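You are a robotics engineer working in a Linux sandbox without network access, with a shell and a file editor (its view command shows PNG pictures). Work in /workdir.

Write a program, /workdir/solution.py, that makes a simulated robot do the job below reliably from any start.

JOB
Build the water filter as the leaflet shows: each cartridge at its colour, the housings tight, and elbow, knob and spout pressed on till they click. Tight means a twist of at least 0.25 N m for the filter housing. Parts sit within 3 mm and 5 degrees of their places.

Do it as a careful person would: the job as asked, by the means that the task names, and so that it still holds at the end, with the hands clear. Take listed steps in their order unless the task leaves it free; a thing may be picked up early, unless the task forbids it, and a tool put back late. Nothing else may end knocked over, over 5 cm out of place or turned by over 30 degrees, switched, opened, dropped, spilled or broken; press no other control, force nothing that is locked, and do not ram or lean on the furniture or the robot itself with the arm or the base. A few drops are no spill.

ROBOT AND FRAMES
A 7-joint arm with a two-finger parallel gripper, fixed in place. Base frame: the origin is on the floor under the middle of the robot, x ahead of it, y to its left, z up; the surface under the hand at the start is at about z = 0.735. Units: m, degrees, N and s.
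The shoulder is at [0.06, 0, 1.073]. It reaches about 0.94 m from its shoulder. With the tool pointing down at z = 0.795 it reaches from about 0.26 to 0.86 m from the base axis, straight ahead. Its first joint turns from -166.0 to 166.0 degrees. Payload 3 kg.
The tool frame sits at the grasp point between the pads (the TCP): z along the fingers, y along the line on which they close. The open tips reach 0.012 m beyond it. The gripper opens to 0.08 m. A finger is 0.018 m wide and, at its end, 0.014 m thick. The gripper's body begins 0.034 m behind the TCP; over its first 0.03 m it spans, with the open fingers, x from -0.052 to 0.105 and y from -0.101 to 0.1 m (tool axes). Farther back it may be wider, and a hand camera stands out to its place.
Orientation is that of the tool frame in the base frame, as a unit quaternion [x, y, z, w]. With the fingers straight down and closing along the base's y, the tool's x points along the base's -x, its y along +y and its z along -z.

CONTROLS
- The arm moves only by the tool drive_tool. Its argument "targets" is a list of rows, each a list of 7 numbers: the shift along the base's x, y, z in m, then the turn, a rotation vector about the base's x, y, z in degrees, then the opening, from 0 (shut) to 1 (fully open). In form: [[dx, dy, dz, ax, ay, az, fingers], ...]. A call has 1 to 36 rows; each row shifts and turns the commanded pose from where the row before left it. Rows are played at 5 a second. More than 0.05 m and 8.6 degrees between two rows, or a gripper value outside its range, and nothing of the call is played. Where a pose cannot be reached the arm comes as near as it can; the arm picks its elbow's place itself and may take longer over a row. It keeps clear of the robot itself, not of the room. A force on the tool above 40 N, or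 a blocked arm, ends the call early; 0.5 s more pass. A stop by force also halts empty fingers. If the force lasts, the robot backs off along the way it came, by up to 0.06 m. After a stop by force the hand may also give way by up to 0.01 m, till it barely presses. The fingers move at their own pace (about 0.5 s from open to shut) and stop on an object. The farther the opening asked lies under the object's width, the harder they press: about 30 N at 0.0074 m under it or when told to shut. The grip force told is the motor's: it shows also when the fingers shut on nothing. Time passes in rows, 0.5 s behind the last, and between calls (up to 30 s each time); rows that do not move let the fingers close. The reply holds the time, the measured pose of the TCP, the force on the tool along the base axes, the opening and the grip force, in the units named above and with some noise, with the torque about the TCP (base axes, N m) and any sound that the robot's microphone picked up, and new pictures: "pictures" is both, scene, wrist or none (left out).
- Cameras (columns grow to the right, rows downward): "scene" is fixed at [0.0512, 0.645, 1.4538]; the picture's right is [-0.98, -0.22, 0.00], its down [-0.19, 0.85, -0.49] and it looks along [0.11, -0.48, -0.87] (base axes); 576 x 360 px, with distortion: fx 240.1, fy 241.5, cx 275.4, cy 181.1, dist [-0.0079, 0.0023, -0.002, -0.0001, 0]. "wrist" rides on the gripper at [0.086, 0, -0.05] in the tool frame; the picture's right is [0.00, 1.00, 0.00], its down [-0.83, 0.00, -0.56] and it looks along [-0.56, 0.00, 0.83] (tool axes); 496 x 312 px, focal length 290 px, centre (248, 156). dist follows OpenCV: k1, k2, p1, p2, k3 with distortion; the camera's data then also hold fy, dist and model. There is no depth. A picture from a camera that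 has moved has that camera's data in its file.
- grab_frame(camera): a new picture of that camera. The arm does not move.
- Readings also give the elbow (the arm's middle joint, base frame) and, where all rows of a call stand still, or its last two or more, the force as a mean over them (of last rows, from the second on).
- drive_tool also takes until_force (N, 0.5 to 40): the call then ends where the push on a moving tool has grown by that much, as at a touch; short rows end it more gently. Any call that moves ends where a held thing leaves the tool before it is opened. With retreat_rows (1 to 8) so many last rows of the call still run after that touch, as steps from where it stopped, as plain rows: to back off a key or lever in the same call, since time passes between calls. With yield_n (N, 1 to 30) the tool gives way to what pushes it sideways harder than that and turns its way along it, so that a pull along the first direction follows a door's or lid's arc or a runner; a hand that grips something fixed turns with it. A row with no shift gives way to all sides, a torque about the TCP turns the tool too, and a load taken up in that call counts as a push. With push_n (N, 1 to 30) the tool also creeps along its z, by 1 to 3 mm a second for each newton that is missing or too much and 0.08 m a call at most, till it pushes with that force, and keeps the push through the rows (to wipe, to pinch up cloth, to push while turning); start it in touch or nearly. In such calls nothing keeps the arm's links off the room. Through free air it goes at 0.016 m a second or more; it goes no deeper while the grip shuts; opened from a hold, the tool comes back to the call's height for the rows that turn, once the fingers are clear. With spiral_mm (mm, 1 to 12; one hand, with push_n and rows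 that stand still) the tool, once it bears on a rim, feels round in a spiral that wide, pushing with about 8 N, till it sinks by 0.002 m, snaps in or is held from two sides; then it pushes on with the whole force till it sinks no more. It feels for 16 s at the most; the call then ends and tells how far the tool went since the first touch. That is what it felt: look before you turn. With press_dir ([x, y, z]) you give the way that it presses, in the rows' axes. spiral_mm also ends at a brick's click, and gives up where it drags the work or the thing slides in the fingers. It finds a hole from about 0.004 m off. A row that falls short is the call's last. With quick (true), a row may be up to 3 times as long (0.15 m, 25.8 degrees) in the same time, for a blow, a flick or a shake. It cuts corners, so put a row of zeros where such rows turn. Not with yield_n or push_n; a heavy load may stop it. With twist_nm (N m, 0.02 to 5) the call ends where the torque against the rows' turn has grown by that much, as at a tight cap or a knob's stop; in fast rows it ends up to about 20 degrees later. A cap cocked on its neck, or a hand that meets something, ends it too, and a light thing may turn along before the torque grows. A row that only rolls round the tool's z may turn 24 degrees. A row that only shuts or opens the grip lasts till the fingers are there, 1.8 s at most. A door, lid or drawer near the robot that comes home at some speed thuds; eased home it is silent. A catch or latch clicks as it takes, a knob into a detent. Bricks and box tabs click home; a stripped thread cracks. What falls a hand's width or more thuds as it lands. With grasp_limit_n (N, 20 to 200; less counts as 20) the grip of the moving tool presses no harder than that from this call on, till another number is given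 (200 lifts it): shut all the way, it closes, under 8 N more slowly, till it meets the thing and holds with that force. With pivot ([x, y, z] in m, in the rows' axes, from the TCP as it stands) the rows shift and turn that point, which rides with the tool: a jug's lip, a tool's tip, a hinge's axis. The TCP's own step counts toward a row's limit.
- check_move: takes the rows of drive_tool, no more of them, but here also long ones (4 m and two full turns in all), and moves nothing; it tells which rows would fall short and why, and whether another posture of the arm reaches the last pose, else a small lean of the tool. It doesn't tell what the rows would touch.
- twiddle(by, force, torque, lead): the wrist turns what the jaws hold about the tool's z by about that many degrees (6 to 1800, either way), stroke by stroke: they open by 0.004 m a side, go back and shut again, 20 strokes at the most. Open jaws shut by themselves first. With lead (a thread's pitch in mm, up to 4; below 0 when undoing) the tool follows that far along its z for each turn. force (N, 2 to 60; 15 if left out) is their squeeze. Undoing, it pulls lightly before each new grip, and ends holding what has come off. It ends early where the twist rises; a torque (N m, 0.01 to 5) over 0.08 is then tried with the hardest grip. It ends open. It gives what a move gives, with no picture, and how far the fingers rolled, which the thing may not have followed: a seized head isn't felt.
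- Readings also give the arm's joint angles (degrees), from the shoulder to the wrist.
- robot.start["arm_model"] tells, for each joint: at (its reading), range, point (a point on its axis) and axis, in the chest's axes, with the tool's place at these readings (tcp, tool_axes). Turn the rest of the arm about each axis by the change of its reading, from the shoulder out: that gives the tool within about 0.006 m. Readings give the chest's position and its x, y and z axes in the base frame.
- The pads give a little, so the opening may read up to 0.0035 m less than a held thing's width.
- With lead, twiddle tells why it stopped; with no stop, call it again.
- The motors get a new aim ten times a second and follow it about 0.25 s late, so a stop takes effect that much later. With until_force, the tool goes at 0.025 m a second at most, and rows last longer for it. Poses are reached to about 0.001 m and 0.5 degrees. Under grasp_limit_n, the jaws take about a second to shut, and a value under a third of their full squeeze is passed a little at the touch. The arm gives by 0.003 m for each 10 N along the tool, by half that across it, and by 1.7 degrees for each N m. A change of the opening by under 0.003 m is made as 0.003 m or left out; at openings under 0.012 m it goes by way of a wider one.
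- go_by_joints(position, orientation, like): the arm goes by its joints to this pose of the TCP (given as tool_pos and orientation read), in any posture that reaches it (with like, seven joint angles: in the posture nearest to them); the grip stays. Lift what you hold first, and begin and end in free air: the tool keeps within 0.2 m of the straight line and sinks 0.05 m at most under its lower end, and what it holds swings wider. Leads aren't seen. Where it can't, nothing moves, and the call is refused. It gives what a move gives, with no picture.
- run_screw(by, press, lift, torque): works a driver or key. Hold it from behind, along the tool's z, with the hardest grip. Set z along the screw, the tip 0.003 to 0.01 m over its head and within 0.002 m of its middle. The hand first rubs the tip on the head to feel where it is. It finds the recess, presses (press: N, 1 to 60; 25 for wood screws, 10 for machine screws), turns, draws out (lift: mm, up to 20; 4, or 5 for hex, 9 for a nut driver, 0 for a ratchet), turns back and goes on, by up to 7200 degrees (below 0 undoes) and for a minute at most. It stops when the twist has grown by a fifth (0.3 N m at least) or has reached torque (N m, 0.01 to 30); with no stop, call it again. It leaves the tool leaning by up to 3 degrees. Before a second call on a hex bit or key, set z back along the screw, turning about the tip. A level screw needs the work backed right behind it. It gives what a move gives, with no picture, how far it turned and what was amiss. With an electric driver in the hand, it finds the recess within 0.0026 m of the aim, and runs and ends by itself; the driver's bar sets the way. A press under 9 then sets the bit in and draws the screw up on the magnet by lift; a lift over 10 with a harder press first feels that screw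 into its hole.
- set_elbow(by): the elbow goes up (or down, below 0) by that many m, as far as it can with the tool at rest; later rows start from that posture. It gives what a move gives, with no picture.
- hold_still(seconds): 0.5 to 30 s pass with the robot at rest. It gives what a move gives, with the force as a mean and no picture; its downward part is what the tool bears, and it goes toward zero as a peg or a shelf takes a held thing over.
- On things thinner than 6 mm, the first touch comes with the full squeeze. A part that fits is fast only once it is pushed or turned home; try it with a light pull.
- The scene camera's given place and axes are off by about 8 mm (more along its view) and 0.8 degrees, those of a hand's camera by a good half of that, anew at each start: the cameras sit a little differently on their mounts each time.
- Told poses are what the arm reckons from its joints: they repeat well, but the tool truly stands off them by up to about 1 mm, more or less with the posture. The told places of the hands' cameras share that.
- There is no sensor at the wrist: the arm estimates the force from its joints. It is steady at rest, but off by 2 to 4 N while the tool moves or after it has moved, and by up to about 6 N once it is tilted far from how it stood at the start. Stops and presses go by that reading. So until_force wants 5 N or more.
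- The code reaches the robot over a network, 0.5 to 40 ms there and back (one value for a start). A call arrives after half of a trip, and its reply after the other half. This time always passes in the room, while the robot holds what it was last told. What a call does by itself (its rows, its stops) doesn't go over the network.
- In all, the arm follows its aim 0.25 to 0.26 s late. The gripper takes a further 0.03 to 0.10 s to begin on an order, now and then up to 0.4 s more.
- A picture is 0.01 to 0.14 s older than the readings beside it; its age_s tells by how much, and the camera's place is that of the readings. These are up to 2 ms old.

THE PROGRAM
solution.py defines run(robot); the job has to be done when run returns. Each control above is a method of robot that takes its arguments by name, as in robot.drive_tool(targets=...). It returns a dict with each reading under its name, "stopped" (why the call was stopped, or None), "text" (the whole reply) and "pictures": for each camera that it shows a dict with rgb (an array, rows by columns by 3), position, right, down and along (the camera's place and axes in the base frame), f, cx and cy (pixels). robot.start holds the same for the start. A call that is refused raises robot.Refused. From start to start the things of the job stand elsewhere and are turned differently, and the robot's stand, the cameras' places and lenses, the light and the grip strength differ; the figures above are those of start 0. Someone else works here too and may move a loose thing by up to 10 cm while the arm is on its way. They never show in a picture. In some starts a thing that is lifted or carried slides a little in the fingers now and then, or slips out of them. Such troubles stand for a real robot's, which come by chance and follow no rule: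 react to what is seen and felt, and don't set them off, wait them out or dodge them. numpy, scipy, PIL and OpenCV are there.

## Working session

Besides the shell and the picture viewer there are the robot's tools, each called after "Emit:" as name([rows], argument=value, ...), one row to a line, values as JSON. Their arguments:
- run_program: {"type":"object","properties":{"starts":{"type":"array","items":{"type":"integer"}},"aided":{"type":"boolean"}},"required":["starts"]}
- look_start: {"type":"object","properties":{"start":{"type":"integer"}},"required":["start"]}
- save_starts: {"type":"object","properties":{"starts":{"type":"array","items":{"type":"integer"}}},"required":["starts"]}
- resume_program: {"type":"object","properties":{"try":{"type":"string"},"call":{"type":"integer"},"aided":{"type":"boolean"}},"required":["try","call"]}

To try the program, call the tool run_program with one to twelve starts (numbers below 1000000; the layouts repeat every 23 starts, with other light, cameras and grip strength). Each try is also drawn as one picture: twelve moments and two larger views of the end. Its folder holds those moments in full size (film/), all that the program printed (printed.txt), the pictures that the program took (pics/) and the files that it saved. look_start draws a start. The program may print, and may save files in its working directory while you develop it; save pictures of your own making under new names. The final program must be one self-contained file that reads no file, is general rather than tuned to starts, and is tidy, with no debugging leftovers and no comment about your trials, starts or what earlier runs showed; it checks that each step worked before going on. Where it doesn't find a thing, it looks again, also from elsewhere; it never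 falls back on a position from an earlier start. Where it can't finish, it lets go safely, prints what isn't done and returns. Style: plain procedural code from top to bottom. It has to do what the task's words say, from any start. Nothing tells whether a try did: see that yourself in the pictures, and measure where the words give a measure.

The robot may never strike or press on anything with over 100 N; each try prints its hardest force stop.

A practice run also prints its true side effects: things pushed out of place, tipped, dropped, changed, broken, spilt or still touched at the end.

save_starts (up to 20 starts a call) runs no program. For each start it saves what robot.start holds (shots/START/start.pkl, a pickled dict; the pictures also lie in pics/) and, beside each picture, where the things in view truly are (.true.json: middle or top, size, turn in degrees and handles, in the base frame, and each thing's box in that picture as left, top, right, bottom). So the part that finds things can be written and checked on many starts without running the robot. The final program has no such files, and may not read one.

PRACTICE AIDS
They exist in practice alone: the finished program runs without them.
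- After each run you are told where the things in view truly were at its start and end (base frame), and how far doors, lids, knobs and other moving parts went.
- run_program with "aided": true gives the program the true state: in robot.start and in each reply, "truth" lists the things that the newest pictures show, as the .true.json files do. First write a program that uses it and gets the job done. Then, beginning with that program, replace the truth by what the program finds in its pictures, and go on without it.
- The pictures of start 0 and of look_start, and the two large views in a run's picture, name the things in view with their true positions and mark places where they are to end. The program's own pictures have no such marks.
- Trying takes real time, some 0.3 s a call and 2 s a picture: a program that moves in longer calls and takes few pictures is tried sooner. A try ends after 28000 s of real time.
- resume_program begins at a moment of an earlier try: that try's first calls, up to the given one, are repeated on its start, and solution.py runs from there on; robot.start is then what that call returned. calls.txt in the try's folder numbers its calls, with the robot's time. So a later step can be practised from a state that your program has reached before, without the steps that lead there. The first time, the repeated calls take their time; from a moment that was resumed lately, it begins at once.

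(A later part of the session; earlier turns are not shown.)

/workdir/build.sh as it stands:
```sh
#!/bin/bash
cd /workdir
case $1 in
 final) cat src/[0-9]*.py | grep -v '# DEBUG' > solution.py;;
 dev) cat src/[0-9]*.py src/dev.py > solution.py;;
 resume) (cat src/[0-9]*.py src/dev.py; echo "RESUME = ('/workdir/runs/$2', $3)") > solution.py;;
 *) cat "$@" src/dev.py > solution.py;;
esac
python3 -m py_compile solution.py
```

Emit:
run_program(starts=[0,2,3,4,8,11,12,14,18,19,21,22], aided=true)

```text
start 0: the program ran to its end; ended at 344 s after 171 calls; force stops 0; side effects: none; picture: runs/031_start0/film.png
truly, at the start (base frame, m): filter base middle [0.651, 0.495, 0.783], turned -45.0 degrees; housing seal middle [0.443, 0.511, 0.762], turned -45.0 degrees; sediment cartridge middle [0.898, 0.206, 0.784], turned -104.0 degrees; housing seal middle [0.506, 0.449, 0.762], turned -45.0 degrees; carbon cartridge middle [0.741, 0.231, 0.796], turned 53.0 degrees; housing seal middle [0.568, 0.387, 0.762], turned -45.0 degrees; mineral cartridge middle [0.697, 0.049, 0.751], turned 136.0 degrees; filter housing middle [0.479, 0.777, 0.774], turned 58.0 degrees; filter housing middle [0.421, 0.616, 0.808], turned -45.0 degrees; filter housing middle [0.343, 0.657, 0.774], turned -146.0 degrees; spout middle [0.841, 0.308, 0.845], turned -85.0 degrees; tap knob middle [0.694, 0.3, 0.756], turned 148.0 degrees; inlet elbow middle [0.63, 0.326, 0.763], turned -135.0 degrees; seal rest middle [0.506, 0.449, 0.753], turned -45.0 degrees
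truly, at the end (base frame, m): filter base middle [0.651, 0.495, 0.783], turned -45.0 degrees; housing seal middle [0.715, 0.431, 0.784], turned -88.0 degrees; sediment cartridge middle [0.898, 0.206, 0.784], turned -104.0 degrees; housing seal middle [0.587, 0.558, 0.784], turned -38.0 degrees; carbon cartridge middle [0.741, 0.231, 0.796], turned 53.0 degrees; housing seal middle [0.651, 0.494, 0.784], turned -45.0 degrees; mineral cartridge middle [0.697, 0.049, 0.751], turned 136.0 degrees; filter housing middle [0.479, 0.777, 0.774], turned 58.0 degrees; filter housing middle [0.421, 0.616, 0.808], turned -45.0 degrees; filter housing middle [0.343, 0.657, 0.774], turned -146.0 degrees; spout middle [0.838, 0.308, 0.844], turned -85.0 degrees; tap knob middle [0.694, 0.3, 0.756], turned 148.0 degrees; inlet elbow middle [0.63, 0.326, 0.763], turned -135.0 degrees; seal rest middle [0.508, 0.448, 0.753], turned -45.0 degrees
0  The water filter is built.
cpu 54 calls 171 pictures 57 t 344.4

start 2: the program ran to its end; ended at 350 s after 172 calls; force stops 0; side effects: none; picture: runs/031_start2/film.png
truly, at the start (base frame, m): filter base middle [0.651, 0.495, 0.783], turned -45.0 degrees; housing seal middle [0.443, 0.511, 0.762], turned -45.0 degrees; sediment cartridge middle [0.843, 0.134, 0.784], turned -116.0 degrees; housing seal middle [0.506, 0.449, 0.762], turned -45.0 degrees; carbon cartridge middle [0.73, 0.205, 0.796], turned -114.0 degrees; housing seal middle [0.568, 0.387, 0.762], turned -45.0 degrees; mineral cartridge middle [0.68, 0.109, 0.784], turned -41.0 degrees; filter housing middle [0.366, 0.785, 0.768], turned 135.0 degrees; filter housing middle [0.421, 0.616, 0.808], turned -45.0 degrees; filter housing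 middle [0.321, 0.566, 0.774], turned -28.0 degrees; spout middle [0.841, 0.308, 0.845], turned -85.0 degrees; tap knob middle [0.665, 0.283, 0.756], turned -45.0 degrees; inlet elbow middle [0.63, 0.326, 0.763], turned -135.0 degrees
truly, at the end (base frame, m): filter base middle [0.651, 0.495, 0.783], turned -45.0 degrees; housing seal middle [0.714, 0.431, 0.784], turned -85.0 degrees; sediment cartridge middle [0.843, 0.134, 0.784], turned -116.0 degrees; housing seal middle [0.587, 0.559, 0.784], turned -37.0 degrees; carbon cartridge middle [0.73, 0.205, 0.796], turned -114.0 degrees; housing seal middle [0.651, 0.495, 0.784], turned -52.0 degrees; mineral cartridge middle [0.68, 0.109, 0.784], turned -41.0 degrees; filter housing middle [0.366, 0.785, 0.768], turned 135.0 degrees; filter housing middle [0.421, 0.616, 0.808], turned -45.0 degrees; filter housing middle [0.321, 0.566, 0.775], turned -28.0 degrees; spout middle [0.839, 0.308, 0.844], turned -85.0 degrees; tap knob middle [0.665, 0.283, 0.756], turned -45.0 degrees; inlet elbow middle [0.63, 0.326, 0.763], turned -135.0 degrees
0  The water filter is built.
cpu 53 calls 172 pictures 57 t 350.3

start 3: the program ran to its end; ended at 345 s after 170 calls; force stops 0; side effects: none; picture: runs/031_start3/film.png
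truly, at the start (base frame, m): filter base middle [0.701, -0.117, 0.783], turned -91.0 degrees; housing seal middle [0.57, 0.044, 0.762], turned -91.0 degrees; sediment cartridge middle [0.634, -0.526, 0.784], turned 36.0 degrees; housing seal middle [0.568, -0.044, 0.762], turned -91.0 degrees; carbon cartridge middle [0.544, -0.366, 0.796], turned 71.0 degrees; housing seal middle [0.566, -0.132, 0.762], turned -91.0 degrees; mineral cartridge middle [0.535, -0.417, 0.796], turned 94.0 degrees; filter housing middle [0.782, 0.199, 0.774], turned 145.0 degrees; filter housing middle [0.698, 0.153, 0.774], turned 169.0 degrees; filter housing middle [0.548, 0.18, 0.774], turned -53.0 degrees; spout middle [0.698, -0.384, 0.845], turned -131.0 degrees; tap knob middle [0.587, -0.269, 0.756], turned 5.0 degrees; inlet elbow middle [0.564, -0.219, 0.763], turned 179.0 degrees; seal rest middle [0.568, -0.044, 0.753], turned -91.0 degrees; walnut pastry board middle [0.661, -0.116, 0.741], turned -91.0 degrees
truly, at the end (base frame, m): filter base middle [0.701, -0.117, 0.783], turned -91.0 degrees; housing seal middle [0.699, -0.207, 0.784], turned -122.0 degrees; sediment cartridge middle [0.634, -0.526, 0.784], turned 36.0 degrees; housing seal middle [0.704, -0.027, 0.784], turned -98.0 degrees; carbon cartridge middle [0.544, -0.366, 0.796], turned 71.0 degrees; housing seal middle [0.701, -0.117, 0.784], turned -107.0 degrees; mineral cartridge middle [0.535, -0.417, 0.796], turned 94.0 degrees; filter housing middle [0.782, 0.199, 0.774], turned 145.0 degrees; filter housing middle [0.698, 0.153, 0.774], turned 169.0 degrees; filter housing middle [0.548, 0.18, 0.774], turned -53.0 degrees; spout middle [0.696, -0.382, 0.844], turned -131.0 degrees; tap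 knob middle [0.587, -0.269, 0.756], turned 5.0 degrees; inlet elbow middle [0.564, -0.219, 0.763], turned 179.0 degrees; seal rest middle [0.567, -0.046, 0.753], turned -91.0 degrees; walnut pastry board middle [0.661, -0.116, 0.741], turned -91.0 degrees
0  The water filter is built.
cpu 59 calls 170 pictures 57 t 345.1

start 4: the program ran to its end; ended at 361 s after 171 calls; force stops 0; side effects: none; picture: runs/031_start4/film.png
truly, at the start (base frame, m): filter base middle [0.686, 0.389, 0.783], turned -45.0 degrees; housing seal middle [0.479, 0.405, 0.762], turned -45.0 degrees; sediment cartridge middle [0.924, 0.078, 0.784], turned -165.0 degrees; housing seal middle [0.541, 0.343, 0.762], turned -45.0 degrees; carbon cartridge middle [0.76, 0.124, 0.796], turned 52.0 degrees; housing seal middle [0.603, 0.281, 0.762], turned -45.0 degrees; mineral cartridge middle [0.848, 0.046, 0.796], turned -167.0 degrees; filter housing middle [0.503, 0.658, 0.774], turned 14.0 degrees; filter housing middle [0.436, 0.487, 0.774], turned 150.0 degrees; filter housing middle [0.321, 0.515, 0.773], turned -132.0 degrees; spout middle [0.876, 0.202, 0.845], turned -85.0 degrees; tap knob middle [0.7, 0.177, 0.756], turned -45.0 degrees; inlet elbow middle [0.665, 0.22, 0.763], turned -135.0 degrees; seal rest middle [0.541, 0.343, 0.753], turned -45.0 degrees; walnut pastry board middle [0.658, 0.361, 0.741], turned -45.0 degrees
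truly, at the end (base frame, m): filter base middle [0.686, 0.389, 0.783], turned -45.0 degrees; housing seal middle [0.749, 0.325, 0.784], turned -70.0 degrees; sediment cartridge middle [0.924, 0.078, 0.784], turned -165.0 degrees; housing seal middle [0.622, 0.452, 0.784], turned -54.0 degrees; carbon cartridge middle [0.76, 0.124, 0.796], turned 51.0 degrees; housing seal middle [0.685, 0.389, 0.784], turned -41.0 degrees; mineral cartridge middle [0.848, 0.046, 0.796], turned -168.0 degrees; filter housing middle [0.503, 0.658, 0.774], turned 14.0 degrees; filter housing middle [0.436, 0.487, 0.774], turned 150.0 degrees; filter housing middle [0.321, 0.515, 0.773], turned -131.0 degrees; spout middle [0.874, 0.202, 0.844], turned -85.0 degrees; tap knob middle [0.7, 0.177, 0.756], turned -45.0 degrees; inlet elbow middle [0.665, 0.22, 0.763], turned -135.0 degrees; seal rest middle [0.543, 0.341, 0.753], turned -45.0 degrees; walnut pastry board middle [0.658, 0.361, 0.741], turned -45.0 degrees
0  The water filter is built.
cpu 57 calls 171 pictures 57 t 360.6

start 8: the program ran to its end; ended at 427 s after 205 calls; force stops 0; side effects: none; picture: runs/031_start8/film.png
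truly, at the start (base frame, m): filter base middle [0.71, -0.16, 0.783], turned -90.0 degrees; housing seal middle [0.575, -0.002, 0.762], turned -90.0 degrees; sediment cartridge middle [0.593, -0.539, 0.784], turned 160.0 degrees; housing seal middle [0.575, -0.09, 0.762], turned -90.0 degrees; carbon cartridge middle [0.535, -0.417, 0.796], turned 134.0 degrees; housing seal middle [0.575, -0.178, 0.762], turned -90.0 degrees; mineral cartridge middle [0.487, -0.513, 0.784], turned 41.0 degrees; filter housing middle [0.804, 0.155, 0.774], turned 137.0 degrees; filter housing middle [0.645, 0.131, 0.774], turned 36.0 degrees; filter housing middle [0.549, 0.178, 0.774], turned -180.0 degrees; spout middle [0.712, -0.427, 0.845], turned -130.0 degrees; tap knob middle [0.57, -0.32, 0.756], turned -90.0 degrees; inlet elbow middle [0.576, -0.265, 0.763], turned 180.0 degrees; seal rest middle [0.575, -0.09, 0.753], turned -90.0 degrees; walnut pastry board middle [0.67, -0.16, 0.741], turned -90.0 degrees
truly, at the end (base frame, m): filter base middle [0.71, -0.16, 0.783], turned -90.0 degrees; housing seal middle [0.71, -0.251, 0.784], turned -114.0 degrees; sediment cartridge middle [0.593, -0.539, 0.784], turned 160.0 degrees; housing seal middle [0.711, -0.071, 0.784], turned -99.0 degrees; carbon cartridge middle [0.535, -0.417, 0.796], turned 134.0 degrees; housing seal middle [0.711, -0.16, 0.784], turned -98.0 degrees; mineral cartridge middle [0.487, -0.513, 0.784], turned 41.0 degrees; filter housing middle [0.804, 0.155, 0.774], turned 137.0 degrees; filter housing middle [0.645, 0.131, 0.774], turned 36.0 degrees; filter housing middle [0.549, 0.178, 0.774], turned -180.0 degrees; spout middle [0.71, -0.425, 0.844], turned -130.0 degrees; tap knob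 middle [0.57, -0.32, 0.756], turned -90.0 degrees; inlet elbow middle [0.576, -0.265, 0.763], turned -180.0 degrees; seal rest middle [0.576, -0.086, 0.753], turned -90.0 degrees; walnut pastry board middle [0.67, -0.16, 0.741], turned -90.0 degrees
1 not well seal 171 True The water filter is built.
cpu 64 calls 205 pictures 69 t 426.6

start 11: the program ran to its end; ended at 365 s after 171 calls; force stops 0; side effects: none; picture: runs/031_start11/film.png
truly, at the start (base frame, m): filter base middle [0.702, 0.484, 0.783], turned -50.0 degrees; housing seal middle [0.479, 0.476, 0.762], turned -45.0 degrees; sediment cartridge middle [0.93, 0.15, 0.784], turned 44.0 degrees; housing seal middle [0.541, 0.414, 0.762], turned -45.0 degrees; carbon cartridge middle [0.716, 0.17, 0.796], turned -58.0 degrees; housing seal middle [0.603, 0.351, 0.762], turned -45.0 degrees; mineral cartridge middle [0.762, 0.034, 0.784], turned -75.0 degrees; filter housing middle [0.456, 0.58, 0.808], turned -45.0 degrees; filter housing middle [0.368, 0.629, 0.774], turned 135.0 degrees; spout middle [0.876, 0.272, 0.845], turned -85.0 degrees; tap knob middle [0.7, 0.247, 0.756], turned -45.0 degrees; inlet elbow middle [0.685, 0.32, 0.76], turned 141.0 degrees; seal rest middle [0.541, 0.414, 0.753], turned -45.0 degrees
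truly, at the end (base frame, m): filter base middle [0.702, 0.484, 0.783], turned -50.0 degrees; housing seal middle [0.76, 0.415, 0.784], turned 123.0 degrees; sediment cartridge middle [0.93, 0.15, 0.784], turned 44.0 degrees; housing seal middle [0.644, 0.553, 0.784], turned 161.0 degrees; carbon cartridge middle [0.716, 0.17, 0.796], turned -58.0 degrees; housing seal middle [0.701, 0.483, 0.784], turned 160.0 degrees; mineral cartridge middle [0.762, 0.034, 0.784], turned -75.0 degrees; filter housing middle [0.456, 0.58, 0.808], turned -45.0 degrees; filter housing middle [0.367, 0.629, 0.774], turned 135.0 degrees; spout middle [0.874, 0.272, 0.844], turned -85.0 degrees; tap knob middle [0.7, 0.247, 0.756], turned -45.0 degrees; inlet elbow middle [0.685, 0.32, 0.76], turned 141.0 degrees; seal rest middle [0.541, 0.414, 0.753], turned -45.0 degrees
0  The water filter is built.
cpu 48 calls 171 pictures 57 t 365.0

start 12: the program ran to its end; ended at 351 s after 171 calls; force stops 0; side effects: none; picture: runs/031_start12/film.png
truly, at the start (base frame, m): filter base middle [0.615, 0.459, 0.783], turned -45.0 degrees; housing seal middle [0.408, 0.476, 0.762], turned -45.0 degrees; sediment cartridge middle [0.792, 0.184, 0.796], turned -45.0 degrees; housing seal middle [0.47, 0.414, 0.762], turned -45.0 degrees; carbon cartridge middle [0.706, 0.185, 0.796], turned 77.0 degrees; housing seal middle [0.533, 0.351, 0.762], turned -45.0 degrees; mineral cartridge middle [0.827, 0.111, 0.784], turned -24.0 degrees; filter housing middle [0.412, 0.708, 0.774], turned 111.0 degrees; filter housing middle [0.373, 0.615, 0.774], turned -73.0 degrees; filter housing middle [0.261, 0.586, 0.774], turned -120.0 degrees; spout middle [0.806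, 0.272, 0.845], turned -85.0 degrees; tap knob middle [0.666, 0.235, 0.756], turned 98.0 degrees; inlet elbow middle [0.594, 0.29, 0.763], turned -135.0 degrees; seal rest middle [0.47, 0.414, 0.753], turned -45.0 degrees; walnut pastry board middle [0.587, 0.431, 0.741], turned -45.0 degrees
truly, at the end (base frame, m): filter base middle [0.615, 0.459, 0.783], turned -45.0 degrees; housing seal middle [0.679, 0.396, 0.784], turned -72.0 degrees; sediment cartridge middle [0.792, 0.184, 0.796], turned -45.0 degrees; housing seal middle [0.552, 0.523, 0.784], turned -30.0 degrees; carbon cartridge middle [0.706, 0.185, 0.796], turned 77.0 degrees; housing seal middle [0.616, 0.459, 0.784], turned -56.0 degrees; mineral cartridge middle [0.827, 0.111, 0.784], turned -24.0 degrees; filter housing middle [0.412, 0.708, 0.774], turned 111.0 degrees; filter housing middle [0.373, 0.615, 0.774], turned -73.0 degrees; filter housing middle [0.261, 0.586, 0.774], turned -120.0 degrees; spout middle [0.803, 0.272, 0.844], turned -85.0 degrees; tap knob middle [0.666, 0.235, 0.756], turned 98.0 degrees; inlet elbow middle [0.594, 0.29, 0.763], turned -135.0 degrees; seal rest middle [0.473, 0.41, 0.753], turned -45.0 degrees; walnut pastry board middle [0.587, 0.431, 0.741], turned -45.0 degrees
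0  The water filter is built.
cpu 58 calls 171 pictures 57 t 350.5

start 14: the program ran to its end; ended at 365 s after 176 calls; force stops 0; side effects: none; picture: runs/031_start14/film.png
truly, at the start (base frame, m): filter base middle [0.728, 0.342, 0.783], turned -45.0 degrees; housing seal middle [0.521, 0.358, 0.762], turned -45.0 degrees; sediment cartridge middle [0.956, -0.004, 0.784], turned -108.0 degrees; housing seal middle [0.583, 0.295, 0.762], turned -45.0 degrees; carbon cartridge middle [0.81, 0.098, 0.796], turned -59.0 degrees; housing seal middle [0.645, 0.233, 0.762], turned -45.0 degrees; mineral cartridge middle [0.858, -0.022, 0.796], turned -125.0 degrees; filter housing middle [0.458, 0.62, 0.769], turned 135.0 degrees; filter housing middle [0.498, 0.462, 0.808], turned -45.0 degrees; filter housing middle [0.421, 0.514, 0.773], turned 135.0 degrees; spout middle [0.919, 0.155, 0.845], turned -85.0 degrees; tap knob middle [0.742, 0.13, 0.756], turned -45.0 degrees; inlet elbow middle [0.707, 0.172, 0.763], turned -135.0 degrees; seal rest middle [0.583, 0.295, 0.753], turned -45.0 degrees; walnut pastry board middle [0.7, 0.313, 0.741], turned -45.0 degrees
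truly, at the end (base frame, m): filter base middle [0.728, 0.342, 0.783], turned -45.0 degrees; housing seal middle [0.792, 0.278, 0.784], turned -83.0 degrees; sediment cartridge middle [0.956, -0.004, 0.784], turned -108.0 degrees; housing seal middle [0.664, 0.405, 0.784], turned -59.0 degrees; carbon cartridge middle [0.81, 0.098, 0.796], turned -59.0 degrees; housing seal middle [0.728, 0.343, 0.784], turned -77.0 degrees; mineral cartridge middle [0.858, -0.022, 0.796], turned -125.0 degrees; filter housing middle [0.458, 0.62, 0.769], turned 135.0 degrees; filter housing middle [0.498, 0.462, 0.808], turned -45.0 degrees; filter housing middle [0.421, 0.514, 0.773], turned 135.0 degrees; spout middle [0.916, 0.155, 0.844], turned -85.0 degrees; tap knob middle [0.742, 0.13, 0.756], turned -45.0 degrees; inlet elbow middle [0.707, 0.172, 0.763], turned -135.0 degrees; seal rest middle [0.582, 0.296, 0.753], turned -45.0 degrees; walnut pastry board middle [0.7, 0.313, 0.741], turned -45.0 degrees
0  The water filter is built.
cpu 56 calls 176 pictures 58 t 364.6

start 18: the program ran to its end; ended at 357 s after 175 calls; force stops 0; side effects: none; picture: runs/031_start18/film.png
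truly, at the start (base frame, m): filter base middle [0.629, 0.465, 0.783], turned 121.0 degrees; housing seal middle [0.408, 0.476, 0.762], turned -45.0 degrees; sediment cartridge middle [0.784, 0.159, 0.796], turned 12.0 degrees; housing seal middle [0.47, 0.414, 0.762], turned -45.0 degrees; carbon cartridge middle [0.611, 0.141, 0.784], turned -61.0 degrees; housing seal middle [0.533, 0.351, 0.762], turned -45.0 degrees; mineral cartridge middle [0.716, 0.035, 0.784], turned 93.0 degrees; filter housing middle [0.3, 0.734, 0.762], turned -115.0 degrees; filter housing middle [0.385, 0.58, 0.808], turned -45.0 degrees; filter housing middle [0.297, 0.539, 0.774], turned 15.0 degrees; spout middle [0.806, 0.272, 0.845], turned -85.0 degrees; tap knob middle [0.629, 0.247, 0.756], turned -45.0 degrees; inlet elbow middle [0.603, 0.301, 0.76], turned 50.0 degrees; seal rest middle [0.47, 0.414, 0.753], turned -45.0 degrees; walnut pastry board middle [0.587, 0.431, 0.741], turned -45.0 degrees
truly, at the end (base frame, m): filter base middle [0.629, 0.465, 0.783], turned 121.0 degrees; housing seal middle [0.584, 0.543, 0.784], turned -109.0 degrees; sediment cartridge middle [0.784, 0.159, 0.796], turned 12.0 degrees; housing seal middle [0.63, 0.465, 0.784], turned -44.0 degrees; carbon cartridge middle [0.611, 0.141, 0.784], turned -61.0 degrees; housing seal middle [0.675, 0.388, 0.784], turned -72.0 degrees; mineral cartridge middle [0.716, 0.035, 0.784], turned 93.0 degrees; filter housing middle [0.3, 0.734, 0.762], turned -115.0 degrees; filter housing middle [0.386, 0.58, 0.808], turned -45.0 degrees; filter housing middle [0.297, 0.539, 0.774], turned 15.0 degrees; spout middle [0.803, 0.272, 0.844], turned -85.0 degrees; tap knob middle [0.629, 0.247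, 0.756], turned -45.0 degrees; inlet elbow middle [0.603, 0.301, 0.76], turned 50.0 degrees; seal rest middle [0.471, 0.414, 0.753], turned -45.0 degrees; walnut pastry board middle [0.587, 0.431, 0.741], turned -45.0 degrees
0  The water filter is built.
cpu 59 calls 175 pictures 58 t 357.0

start 19: the program ran to its end; ended at 349 s after 172 calls; force stops 0; side effects: none; picture: runs/031_start19/film.png
truly, at the start (base frame, m): filter base middle [0.721, 0.424, 0.783], turned -45.0 degrees; housing seal middle [0.514, 0.44, 0.762], turned -45.0 degrees; sediment cartridge middle [0.955, 0.115, 0.784], turned 109.0 degrees; housing seal middle [0.576, 0.378, 0.762], turned -45.0 degrees; carbon cartridge middle [0.829, 0.177, 0.796], turned 115.0 degrees; housing seal middle [0.639, 0.316, 0.762], turned -45.0 degrees; mineral cartridge middle [0.815, -0.049, 0.752], turned -44.0 degrees; filter housing middle [0.451, 0.728, 0.768], turned 135.0 degrees; filter housing middle [0.52, 0.553, 0.774], turned 20.0 degrees; filter housing middle [0.382, 0.495, 0.774], turned -135.0 degrees; spout middle [0.912, 0.237, 0.845], turned -85.0 degrees; tap knob middle [0.735, 0.212, 0.756], turned -45.0 degrees; inlet elbow middle [0.701, 0.255, 0.763], turned -135.0 degrees; seal rest middle [0.576, 0.378, 0.753], turned -45.0 degrees
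truly, at the end (base frame, m): filter base middle [0.721, 0.424, 0.783], turned -45.0 degrees; housing seal middle [0.785, 0.36, 0.784], turned -4.0 degrees; sediment cartridge middle [0.955, 0.115, 0.784], turned 109.0 degrees; housing seal middle [0.658, 0.488, 0.784], turned -46.0 degrees; carbon cartridge middle [0.829, 0.177, 0.796], turned 115.0 degrees; housing seal middle [0.722, 0.424, 0.784], turned -67.0 degrees; mineral cartridge middle [0.815, -0.049, 0.752], turned -44.0 degrees; filter housing middle [0.451, 0.728, 0.768], turned 135.0 degrees; filter housing middle [0.52, 0.553, 0.774], turned 20.0 degrees; filter housing middle [0.382, 0.495, 0.774], turned -135.0 degrees; spout middle [0.91, 0.237, 0.844], turned -85.0 degrees; tap knob middle [0.735, 0.212, 0.756], turned -45.0 degrees; inlet elbow middle [0.701, 0.255, 0.763], turned -135.0 degrees; seal rest middle [0.576, 0.379, 0.753], turned -45.0 degrees
0  The water filter is built.
cpu 51 calls 172 pictures 57 t 349.4

start 21: the program ran to its end; ended at 361 s after 171 calls; force stops 0; side effects: none; picture: runs/031_start21/film.png
truly, at the start (base frame, m): filter base middle [0.651, 0.424, 0.783], turned -45.0 degrees; housing seal middle [0.443, 0.44, 0.762], turned -45.0 degrees; sediment cartridge middle [0.856, 0.075, 0.784], turned -84.0 degrees; housing seal middle [0.506, 0.378, 0.762], turned -45.0 degrees; carbon cartridge middle [0.693, 0.102, 0.796], turned -24.0 degrees; housing seal middle [0.568, 0.316, 0.762], turned -45.0 degrees; mineral cartridge middle [0.72, 0.025, 0.784], turned -138.0 degrees; filter housing middle [0.348, 0.68, 0.762], turned 32.0 degrees; filter housing middle [0.416, 0.582, 0.774], turned 41.0 degrees; filter housing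 middle [0.289, 0.515, 0.773], turned -135.0 degrees; spout middle [0.841, 0.237, 0.845], turned -85.0 degrees; tap knob middle [0.665, 0.212, 0.756], turned -45.0 degrees; inlet elbow middle [0.63, 0.255, 0.763], turned -135.0 degrees; seal rest middle [0.506, 0.378, 0.753], turned -45.0 degrees; walnut pastry board middle [0.622, 0.396, 0.741], turned -45.0 degrees
truly, at the end (base frame, m): filter base middle [0.651, 0.424, 0.783], turned -45.0 degrees; housing seal middle [0.714, 0.36, 0.784], turned -72.0 degrees; sediment cartridge middle [0.856, 0.075, 0.784], turned -84.0 degrees; housing seal middle [0.587, 0.488, 0.784], turned -53.0 degrees; carbon cartridge middle [0.693, 0.102, 0.796], turned -24.0 degrees; housing seal middle [0.65, 0.425, 0.784], turned -66.0 degrees; mineral cartridge middle [0.72, 0.025, 0.784], turned -138.0 degrees; filter housing middle [0.348, 0.68, 0.762], turned 32.0 degrees; filter housing middle [0.416, 0.582, 0.774], turned 41.0 degrees; filter housing middle [0.289, 0.515, 0.773], turned -135.0 degrees; spout middle [0.839, 0.237, 0.844], turned -85.0 degrees; tap knob middle [0.665, 0.212, 0.756], turned -45.0 degrees; inlet elbow middle [0.63, 0.255, 0.763], turned -135.0 degrees; seal rest middle [0.507, 0.378, 0.753], turned -45.0 degrees; walnut pastry board middle [0.622, 0.396, 0.741], turned -45.0 degrees
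0  The water filter is built.
cpu 57 calls 171 pictures 57 t 360.6

start 22: the program ran to its end; ended at 365 s after 171 calls; force stops 0; side effects: none; picture: runs/031_start22/film.png
truly, at the start (base frame, m): filter base middle [0.617, 0.447, 0.783], turned -56.0 degrees; housing seal middle [0.408, 0.476, 0.762], turned -45.0 degrees; sediment cartridge middle [0.859, 0.082, 0.752], turned -142.0 degrees; housing seal middle [0.47, 0.414, 0.762], turned -45.0 degrees; carbon cartridge middle [0.628, 0.123, 0.784], turned -73.0 degrees; housing seal middle [0.533, 0.351, 0.762], turned -45.0 degrees; mineral cartridge middle [0.793, 0.063, 0.784], turned 18.0 degrees; filter housing middle [0.414, 0.696, 0.774], turned 13.0 degrees; filter housing middle [0.429, 0.6, 0.774], turned 53.0 degrees; filter housing middle [0.28, 0.527, 0.773], turned -135.0 degrees; spout middle [0.806, 0.272, 0.845], turned -85.0 degrees; tap knob middle [0.644, 0.226, 0.756], turned -53.0 degrees; inlet elbow middle [0.594, 0.29, 0.763], turned -135.0 degrees; seal rest middle [0.47, 0.414, 0.753], turned -45.0 degrees; walnut pastry board middle [0.587, 0.431, 0.741], turned -45.0 degrees
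truly, at the end (base frame, m): filter base middle [0.618, 0.447, 0.783], turned -56.0 degrees; housing seal middle [0.668, 0.372, 0.784], turned -75.0 degrees; sediment cartridge middle [0.859, 0.082, 0.752], turned -142.0 degrees; housing seal middle [0.567, 0.522, 0.784], turned -35.0 degrees; carbon cartridge middle [0.628, 0.123, 0.784], turned -73.0 degrees; housing seal middle [0.618, 0.447, 0.784], turned -48.0 degrees; mineral cartridge middle [0.793, 0.063, 0.784], turned 18.0 degrees; filter housing middle [0.414, 0.696, 0.774], turned 13.0 degrees; filter housing middle [0.429, 0.6, 0.774], turned 53.0 degrees; filter housing middle [0.28, 0.527, 0.773], turned -135.0 degrees; spout middle [0.803, 0.272, 0.844], turned -85.0 degrees; tap knob middle [0.644, 0.226, 0.756], turned -53.0 degrees; inlet elbow middle [0.594, 0.29, 0.763], turned -135.0 degrees; seal rest middle [0.472, 0.412, 0.753], turned -45.0 degrees; walnut pastry board middle [0.587, 0.431, 0.741], turned -45.0 degrees
0  The water filter is built.
cpu 60 calls 171 pictures 57 t 364.5
```

```bash
cd /workdir && cat runs/031_start8/out.txt | cut -c1-220 | tail -50; grep -h "inspect\|gripped" runs/031_*/out.txt | cut -c1-200 | grep inspect
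```

```text
   lower 19.8 [ 0.3  -0.02] [0.7, 0.8, -0.4] 
   measure_grip [0.8  0.78] gain 0.08 [-0.82 -0.3  -0.27] [ 0.74 -0.8  -0.  ] ERR [ 0.6 -1.3  0.2] tilt 1/1
   base_seen 0.99 [-0.11 -0.28 -0.2 ] [-0.    0.   -0.03]
   lower 8.0 [ 0.2  -0.79] [-0.2, 1.8, 1.1] 
   lower -4.5 [ 0.27 -0.49] [0.7, 4.1, 2.0] stopped in row 9: the force on the tool changed by as much as was asked; the commanded pose now lies on the row's line, as far along as the tool got
   find_again seal 60 [0.62, 0.12] moved [-0.66  1.05 -6.48]
[102 p36] ('seal', 0.0, 0) at [ 711. -150.  797.] err [ 0.13 -0.37  0.24] yaw 4.5 cost 1.2 tilt -15 h 8 yaw 0 direct
   still_there 0.84 0.46 [0.01 0.2  0.  ]
   gripped 54.3 41.8
   measure_grip [0.74 0.77] gain 0.03 [ 0.9   0.02 -0.69] [ 0.09 -0.2  -0.  ] ERR [-0.7 -1.7  1.5] tilt 0/1
   base_seen 1.0 [-0.26 -0.   -0.41] [ 0.    0.   -0.02]
   lower 13.8 [ 0.03 -0.58] [-1.7, 1.0, 0.8] 
   measure_grip [0.74 0.71] gain 0.18 [-0.35 -0.03 -0.02] [ 0.06 -0.65 -0.  ] ERR [-0.7 -2.2  1.3] tilt 1/1
   lower 5.6 [-0.12 -0.12] [-0.5, 0.9, 0.5] stopped in row 7: the force on the tool changed by as much as was asked; the commanded pose now lies on the row's line, as far along as the tool got
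   base_seen 0.99 [ 0.14 -0.39 -0.16] [-0.   -0.    0.04]
   inspect [0.73 0.88 0.37 0.46 0.49 0.49 0.52 0.47 0.57 0.62 0.59] 0.5 [ 0.26 -0.14 -0.69] [-0.42 -0.67 -0.01]
   find_again seal 60 [0.69, 0.79] moved [0.16 0.41 0.58]
[128 p45] ('seal', 90.0, 0) at [576.  -2. 762.] err [ 0.69 -1.24  0.35] yaw 86.1 cost 2.0 tilt 15 h 13 yaw -180 stop [ 704. -259.  805.] up 1.00
   still_there 0.91 0.41 [ 0.02 -0.12  0.  ]
   gripped 6.2 41.5
   lower 20.1 [-0.02  0.11] [-0.1, 1.9, 1.3] 
   measure_grip [0.78 0.78] gain 0.11 [ 0.39  0.34 -0.08] [0.04 0.1  0.  ] ERR [-0.1 -1.3  0.7] tilt 0/1
   base_seen 0.95 [ 0.12  0.14 -0.09] [ 0.   -0.   -0.08]
   lower 7.4 [0.54 0.36] [0.0, 0.8, 1.5] 
   lower -3.7 [-0.03  0.15] [0.8, 2.2, 2.3] stopped in row 9: the force on the tool changed by as much as was asked; the commanded pose now lies on the row's line, as far along as the tool got
   find_again seal 60 [0.5, 0.12] moved [ 0.13  0.23 -9.18]
[150 p51] ('seal', 90.0, 0) at [ 704. -259.  795.] err [ 0.21 -0.55 -1.67] yaw 153.6 cost 0.9 tilt 20 h 8 yaw 0 direct
   still_there 0.6 0.34 [-0.05 -0.19  0.  ]
   gripped 55.2 39.4
   measure_grip [0.4  0.84] gain 0.36 [-4.46  0.25  2.95] [-3.55  3.11 -0.49] ERR [ 1.9  0.1 -7.2] tilt 5/6
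   base_seen 0.96 [-0.12  0.4  -0.13] [0. 0. 0.]
   lower 13.2 [0.11 0.1 ] [0.1, 0.5, 0.8] 
   measure_grip [0.78 0.8 ] gain 0.03 [ 0.19 -0.09 -0.23] [0.38 0.01 0.  ] ERR [ 2.2  1.  -6.1] tilt 0/8
   lower 6.3 [0.66 0.27] [-0.5, 3.3, 2.2] stopped in row 6: the force on the tool changed by as much as was asked; the commanded pose now lies on the row's line, as far along as the tool got
   base_seen 0.9 [-0.19  0.46 -0.03] [0.   0.   0.04]
   inspect [0.73 0.74 0.74 0.66 0.55 0.55 0.48 0.53 0.55 0.75 0.82] 0.54 [ 0.21 -0.12  8.58] [ 18.68  -8.39 -45.97]
!! not well seal 171 True
   find_again base 60 [0.5, 0.59] moved [ 0.04 -0.25 -0.  ]
   find_again seal 60 [0.66, 0.81] moved [-0.21 -0.48  0.54]
[183 p63] ('seal', 90.0, 0) at [ 709. -252.  794.] err [ 0.32 -0.83  0.16] yaw -21.3 cost 1.0 tilt 20 h 8 yaw 0 direct
   still_there 0.7 0.41 [0.11 0.41 0.  ]
   gripped 54.6 42.2
   measure_grip [0.88 0.85] gain 0.08 [ 0.29 -0.   -1.23] [ 0.12 -1.45  0.  ] ERR [-0.  -0.8  2. ] tilt 2/0
   base_seen 0.99 [-0.17  0.44 -0.02] [-0.    0.    0.09]
   lower 13.9 [ 0.09 -0.23] [0.5, 3.0, 0.4] 
   measure_grip [0.88 0.68] gain 0.14 [ 0.47 -0.01 -0.62] [ 0.11 -0.12  0.  ] ERR [-0.1 -0.4  1.9] tilt 0/2
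   lower 8.7 [ 0.63 -0.27] [0.5, 1.3, 2.8] stopped in row 5: the force on the tool changed by as much as was asked; the commanded pose now lies on the row's line, as far along as the tool got
   base_seen 0.91 [0.02 0.31 0.04] [ 0.   -0.    0.08]
   inspect [0.84 0.78 0.86 0.7  0.59 0.54 0.55 0.64 0.65 0.66 0.75] 0.48 [ 0.55 -0.71 -2.93] [-0.78 -1.28  0.03]
The water filter is built.
   inspect [0.8  0.85 0.44 0.5  0.48 0.45 0.53 0.53 0.55 0.54 0.48] 0.46 [ 0.33 -0.4  -0.78] [0.34 0.74 0.02]
   inspect [0.94 0.93 0.92 0.83 0.68 0.65 0.66 0.67 0.67 0.66 0.72] 0.57 [-0.26 -0.28 -1.31] [-0.13  0.1  -0.  ]
   inspect [0.85 0.82 0.76 0.67 0.6  0.59 0.52 0.6  0.63 0.56 0.72] 0.49 [ 0.4  -0.46 -0.94] [-0.86 -0.35 -0.03]
   inspect [0.93 0.92 0.91 0.76 0.78 0.7  0.58 0.64 0.64 0.72 0.75] 0.59 [0.18 0.63 0.02] [ 0.18 -0.12  0.  ]
   inspect [0.9  0.89 0.89 0.86 0.73 0.69 0.73 0.63 0.59 0.6  0.77] 0.56 [-0.28 -0.7  -0.99] [ 0.56 -0.22 -0.01]
   inspect [0.87 0.88 0.88 0.75 0.82 0.64 0.58 0.59 0.62 0.65 0.71] 0.56 [0.46 0.1  0.09] [0.05 0.18 0.  ]
   inspect [0.75 0.76 0.4  0.57 0.47 0.47 0.46 0.48 0.47 0.56 0.5 ] 0.44 [-0.02 -0.23 -1.55] [ 0.01 -0.16 -0.01]
   inspect [0.76 0.79 0.6  0.63 0.62 0.53 0.53 0.59 0.61 0.55 0.5 ] 0.44 [ 0.1   0.02 -2.33] [-0.28 -0.7  -0.02]
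   inspect [0.78 0.75 0.43 0.57 0.51 0.41 0.48 0.51 0.45 0.55 0.55] 0.44 [-0.11  0.27 -1.78] [0.25 0.35 0.02]
   inspect [0.82 0.83 0.82 0.58 0.58 0.49 0.55 0.49 0.53 0.46 0.57] 0.44 [ 0.   -0.51 -0.19] [-0.13  0.45  0.01]
   inspect [0.92 0.9  0.89 0.71 0.62 0.6  0.56 0.53 0.58 0.68 0.72] 0.58 [-0.03  0.85  0.01] [ 0.05 -0.26 -0.  ]
   inspect [0.83 0.83 0.83 0.68 0.63 0.58 0.66 0.55 0.58 0.51 0.63] 0.5 [ 0.16 -0.84 -0.2 ] [-0.3   0.27 -0.01]
   inspect [0.85 0.88 0.63 0.64 0.62 0.59 0.55 0.56 0.59 0.55 0.58] 0.52 [-0.01  0.18 -0.23] [-0.24  0.05  0.  ]
   inspect [0.84 0.83 0.85 0.65 0.63 0.63 0.56 0.69 0.74 0.64 0.57] 0.49 [ 0.05 -0.06 -0.68] [-0.59 -0.13 -0.03]
   inspect [0.88 0.87 0.45 0.56 0.54 0.6  0.51 0.57 0.53 0.48 0.48] 0.51 [ 0.1   0.4  -0.34] [-0.05  0.1   0.  ]
   inspect [0.94 0.94 0.94 0.79 0.73 0.73 0.7  0.62 0.66 0.67 0.79] 0.61 [-0.29  0.36 -0.1 ] [-0.46 -0.22  0.  ]
   inspect [0.91 0.88 0.37 0.52 0.5  0.58 0.56 0.56 0.58 0.57 0.56] 0.48 [ 0.48  0.16 -0.17] [ 0.04 -0.01  0.  ]
   inspect [0.96 0.96 0.94 0.78 0.73 0.75 0.68 0.62 0.71 0.65 0.73] 0.62 [-0.06 -0.42 -0.32] [-0.66 -0.24 -0.01]
   inspect [0.84 0.85 0.9  0.54 0.55 0.51 0.52 0.51 0.51 0.57 0.55] 0.46 [-0.17 -0.07 -0.14] [ 0.18 -0.09  0.  ]
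   inspect [0.88 0.88 0.9  0.67 0.63 0.62 0.77 0.76 0.65 0.61 0.67] 0.55 [ 0.3  -0.37  0.03] [-0.16  0.09  0.  ]
   inspect [0.88 0.87 0.38 0.62 0.57 0.55 0.53 0.52 0.56 0.55 0.53] 0.47 [-0.1  -0.14 -0.11] [0.03 0.06 0.  ]
   inspect [0.75 0.8  0.36 0.55 0.53 0.42 0.48 0.46 0.53 0.57 0.45] 0.45 [-0.12  0.03 -1.6 ] [-0.03 -0.21 -0.01]
   inspect [0.83 0.83 0.89 0.65 0.73 0.57 0.53 0.54 0.59 0.65 0.56] 0.54 [-0.49  0.52 -1.14] [-1.11 -0.26  0.08]
   inspect [0.78 0.79 0.34 0.58 0.45 0.5  0.37 0.47 0.44 0.53 0.47] 0.44 [ 0.24 -0.53 -2.34] [0.21 0.15 0.  ]
   inspect [0.78 0.77 0.38 0.58 0.43 0.45 0.42 0.42 0.49 0.52 0.46] 0.43 [-0.41  0.03 -2.3 ] [ 0.12 -0.09 -0.  ]
   inspect [0.89 0.87 0.59 0.61 0.7  0.57 0.54 0.49 0.54 0.57 0.6 ] 0.52 [-0.06 -0.11 -3.14] [-0.07 -0.9  -0.  ]
   inspect [0.76 0.76 0.33 0.54 0.47 0.46 0.43 0.46 0.55 0.52 0.46] 0.41 [-0.03 -0.48 -2.21] [ 0.27 -0.21 -0.01]
   inspect [0.75 0.8  0.43 0.5  0.55 0.45 0.44 0.51 0.52 0.52 0.55] 0.48 [ 0.18 -0.12 -1.93] [ 0.5  -0.05 -0.  ]
   inspect [0.89 0.86 0.85 0.62 0.59 0.5  0.43 0.55 0.61 0.58 0.7 ] 0.51 [ 0.27 -0.01 -2.79] [-1.06 -0.64  0.02]
   inspect [0.85 0.84 0.79 0.53 0.42 0.47 0.41 0.5  0.57 0.56 0.55] 0.48 [ 0.03 -0.61 -1.96] [ 0.35 -0.44  0.03]
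   inspect [0.94 0.92 0.92 0.75 0.65 0.63 0.63 0.6  0.59 0.64 0.66] 0.55 [-0.16 -0.22 -1.3 ] [-0.42 -0.16 -0.02]
   inspect [0.84 0.9  0.48 0.62 0.55 0.5  0.54 0.54 0.5  0.54 0.52] 0.48 [-0.56  0.13 -0.32] [-0.08 -0.02 -0.  ]
   inspect [0.92 0.88 0.89 0.7  0.66 0.6  0.6  0.58 0.56 0.63 0.67] 0.54 [-0.23 -0.5  -1.26] [-0.43 -0.42 -0.  ]
   inspect [0.88 0.9  0.88 0.71 0.64 0.61 0.41 0.6  0.63 0.64 0.64] 0.55 [ 0.64 -0.28 -1.58] [-0.78 -0.42 -0.  ]
   inspect [0.73 0.88 0.37 0.46 0.49 0.49 0.52 0.47 0.57 0.62 0.59] 0.5 [ 0.26 -0.14 -0.69] [-0.42 -0.67 -0.01]
   inspect [0.73 0.74 0.74 0.66 0.55 0.55 0.48 0.53 0.55 0.75 0.82] 0.54 [ 0.21 -0.12  8.58] [ 18.68  -8.39 -45.97]
   inspect [0.84 0.78 0.86 0.7  0.59 0.54 0.55 0.64 0.65 0.66 0.75] 0.48 [ 0.55 -0.71 -2.93] [-0.78 -1.28  0.03]
```

```bash
cd /workdir && ./build.sh dev
```

```text
(no output)
```

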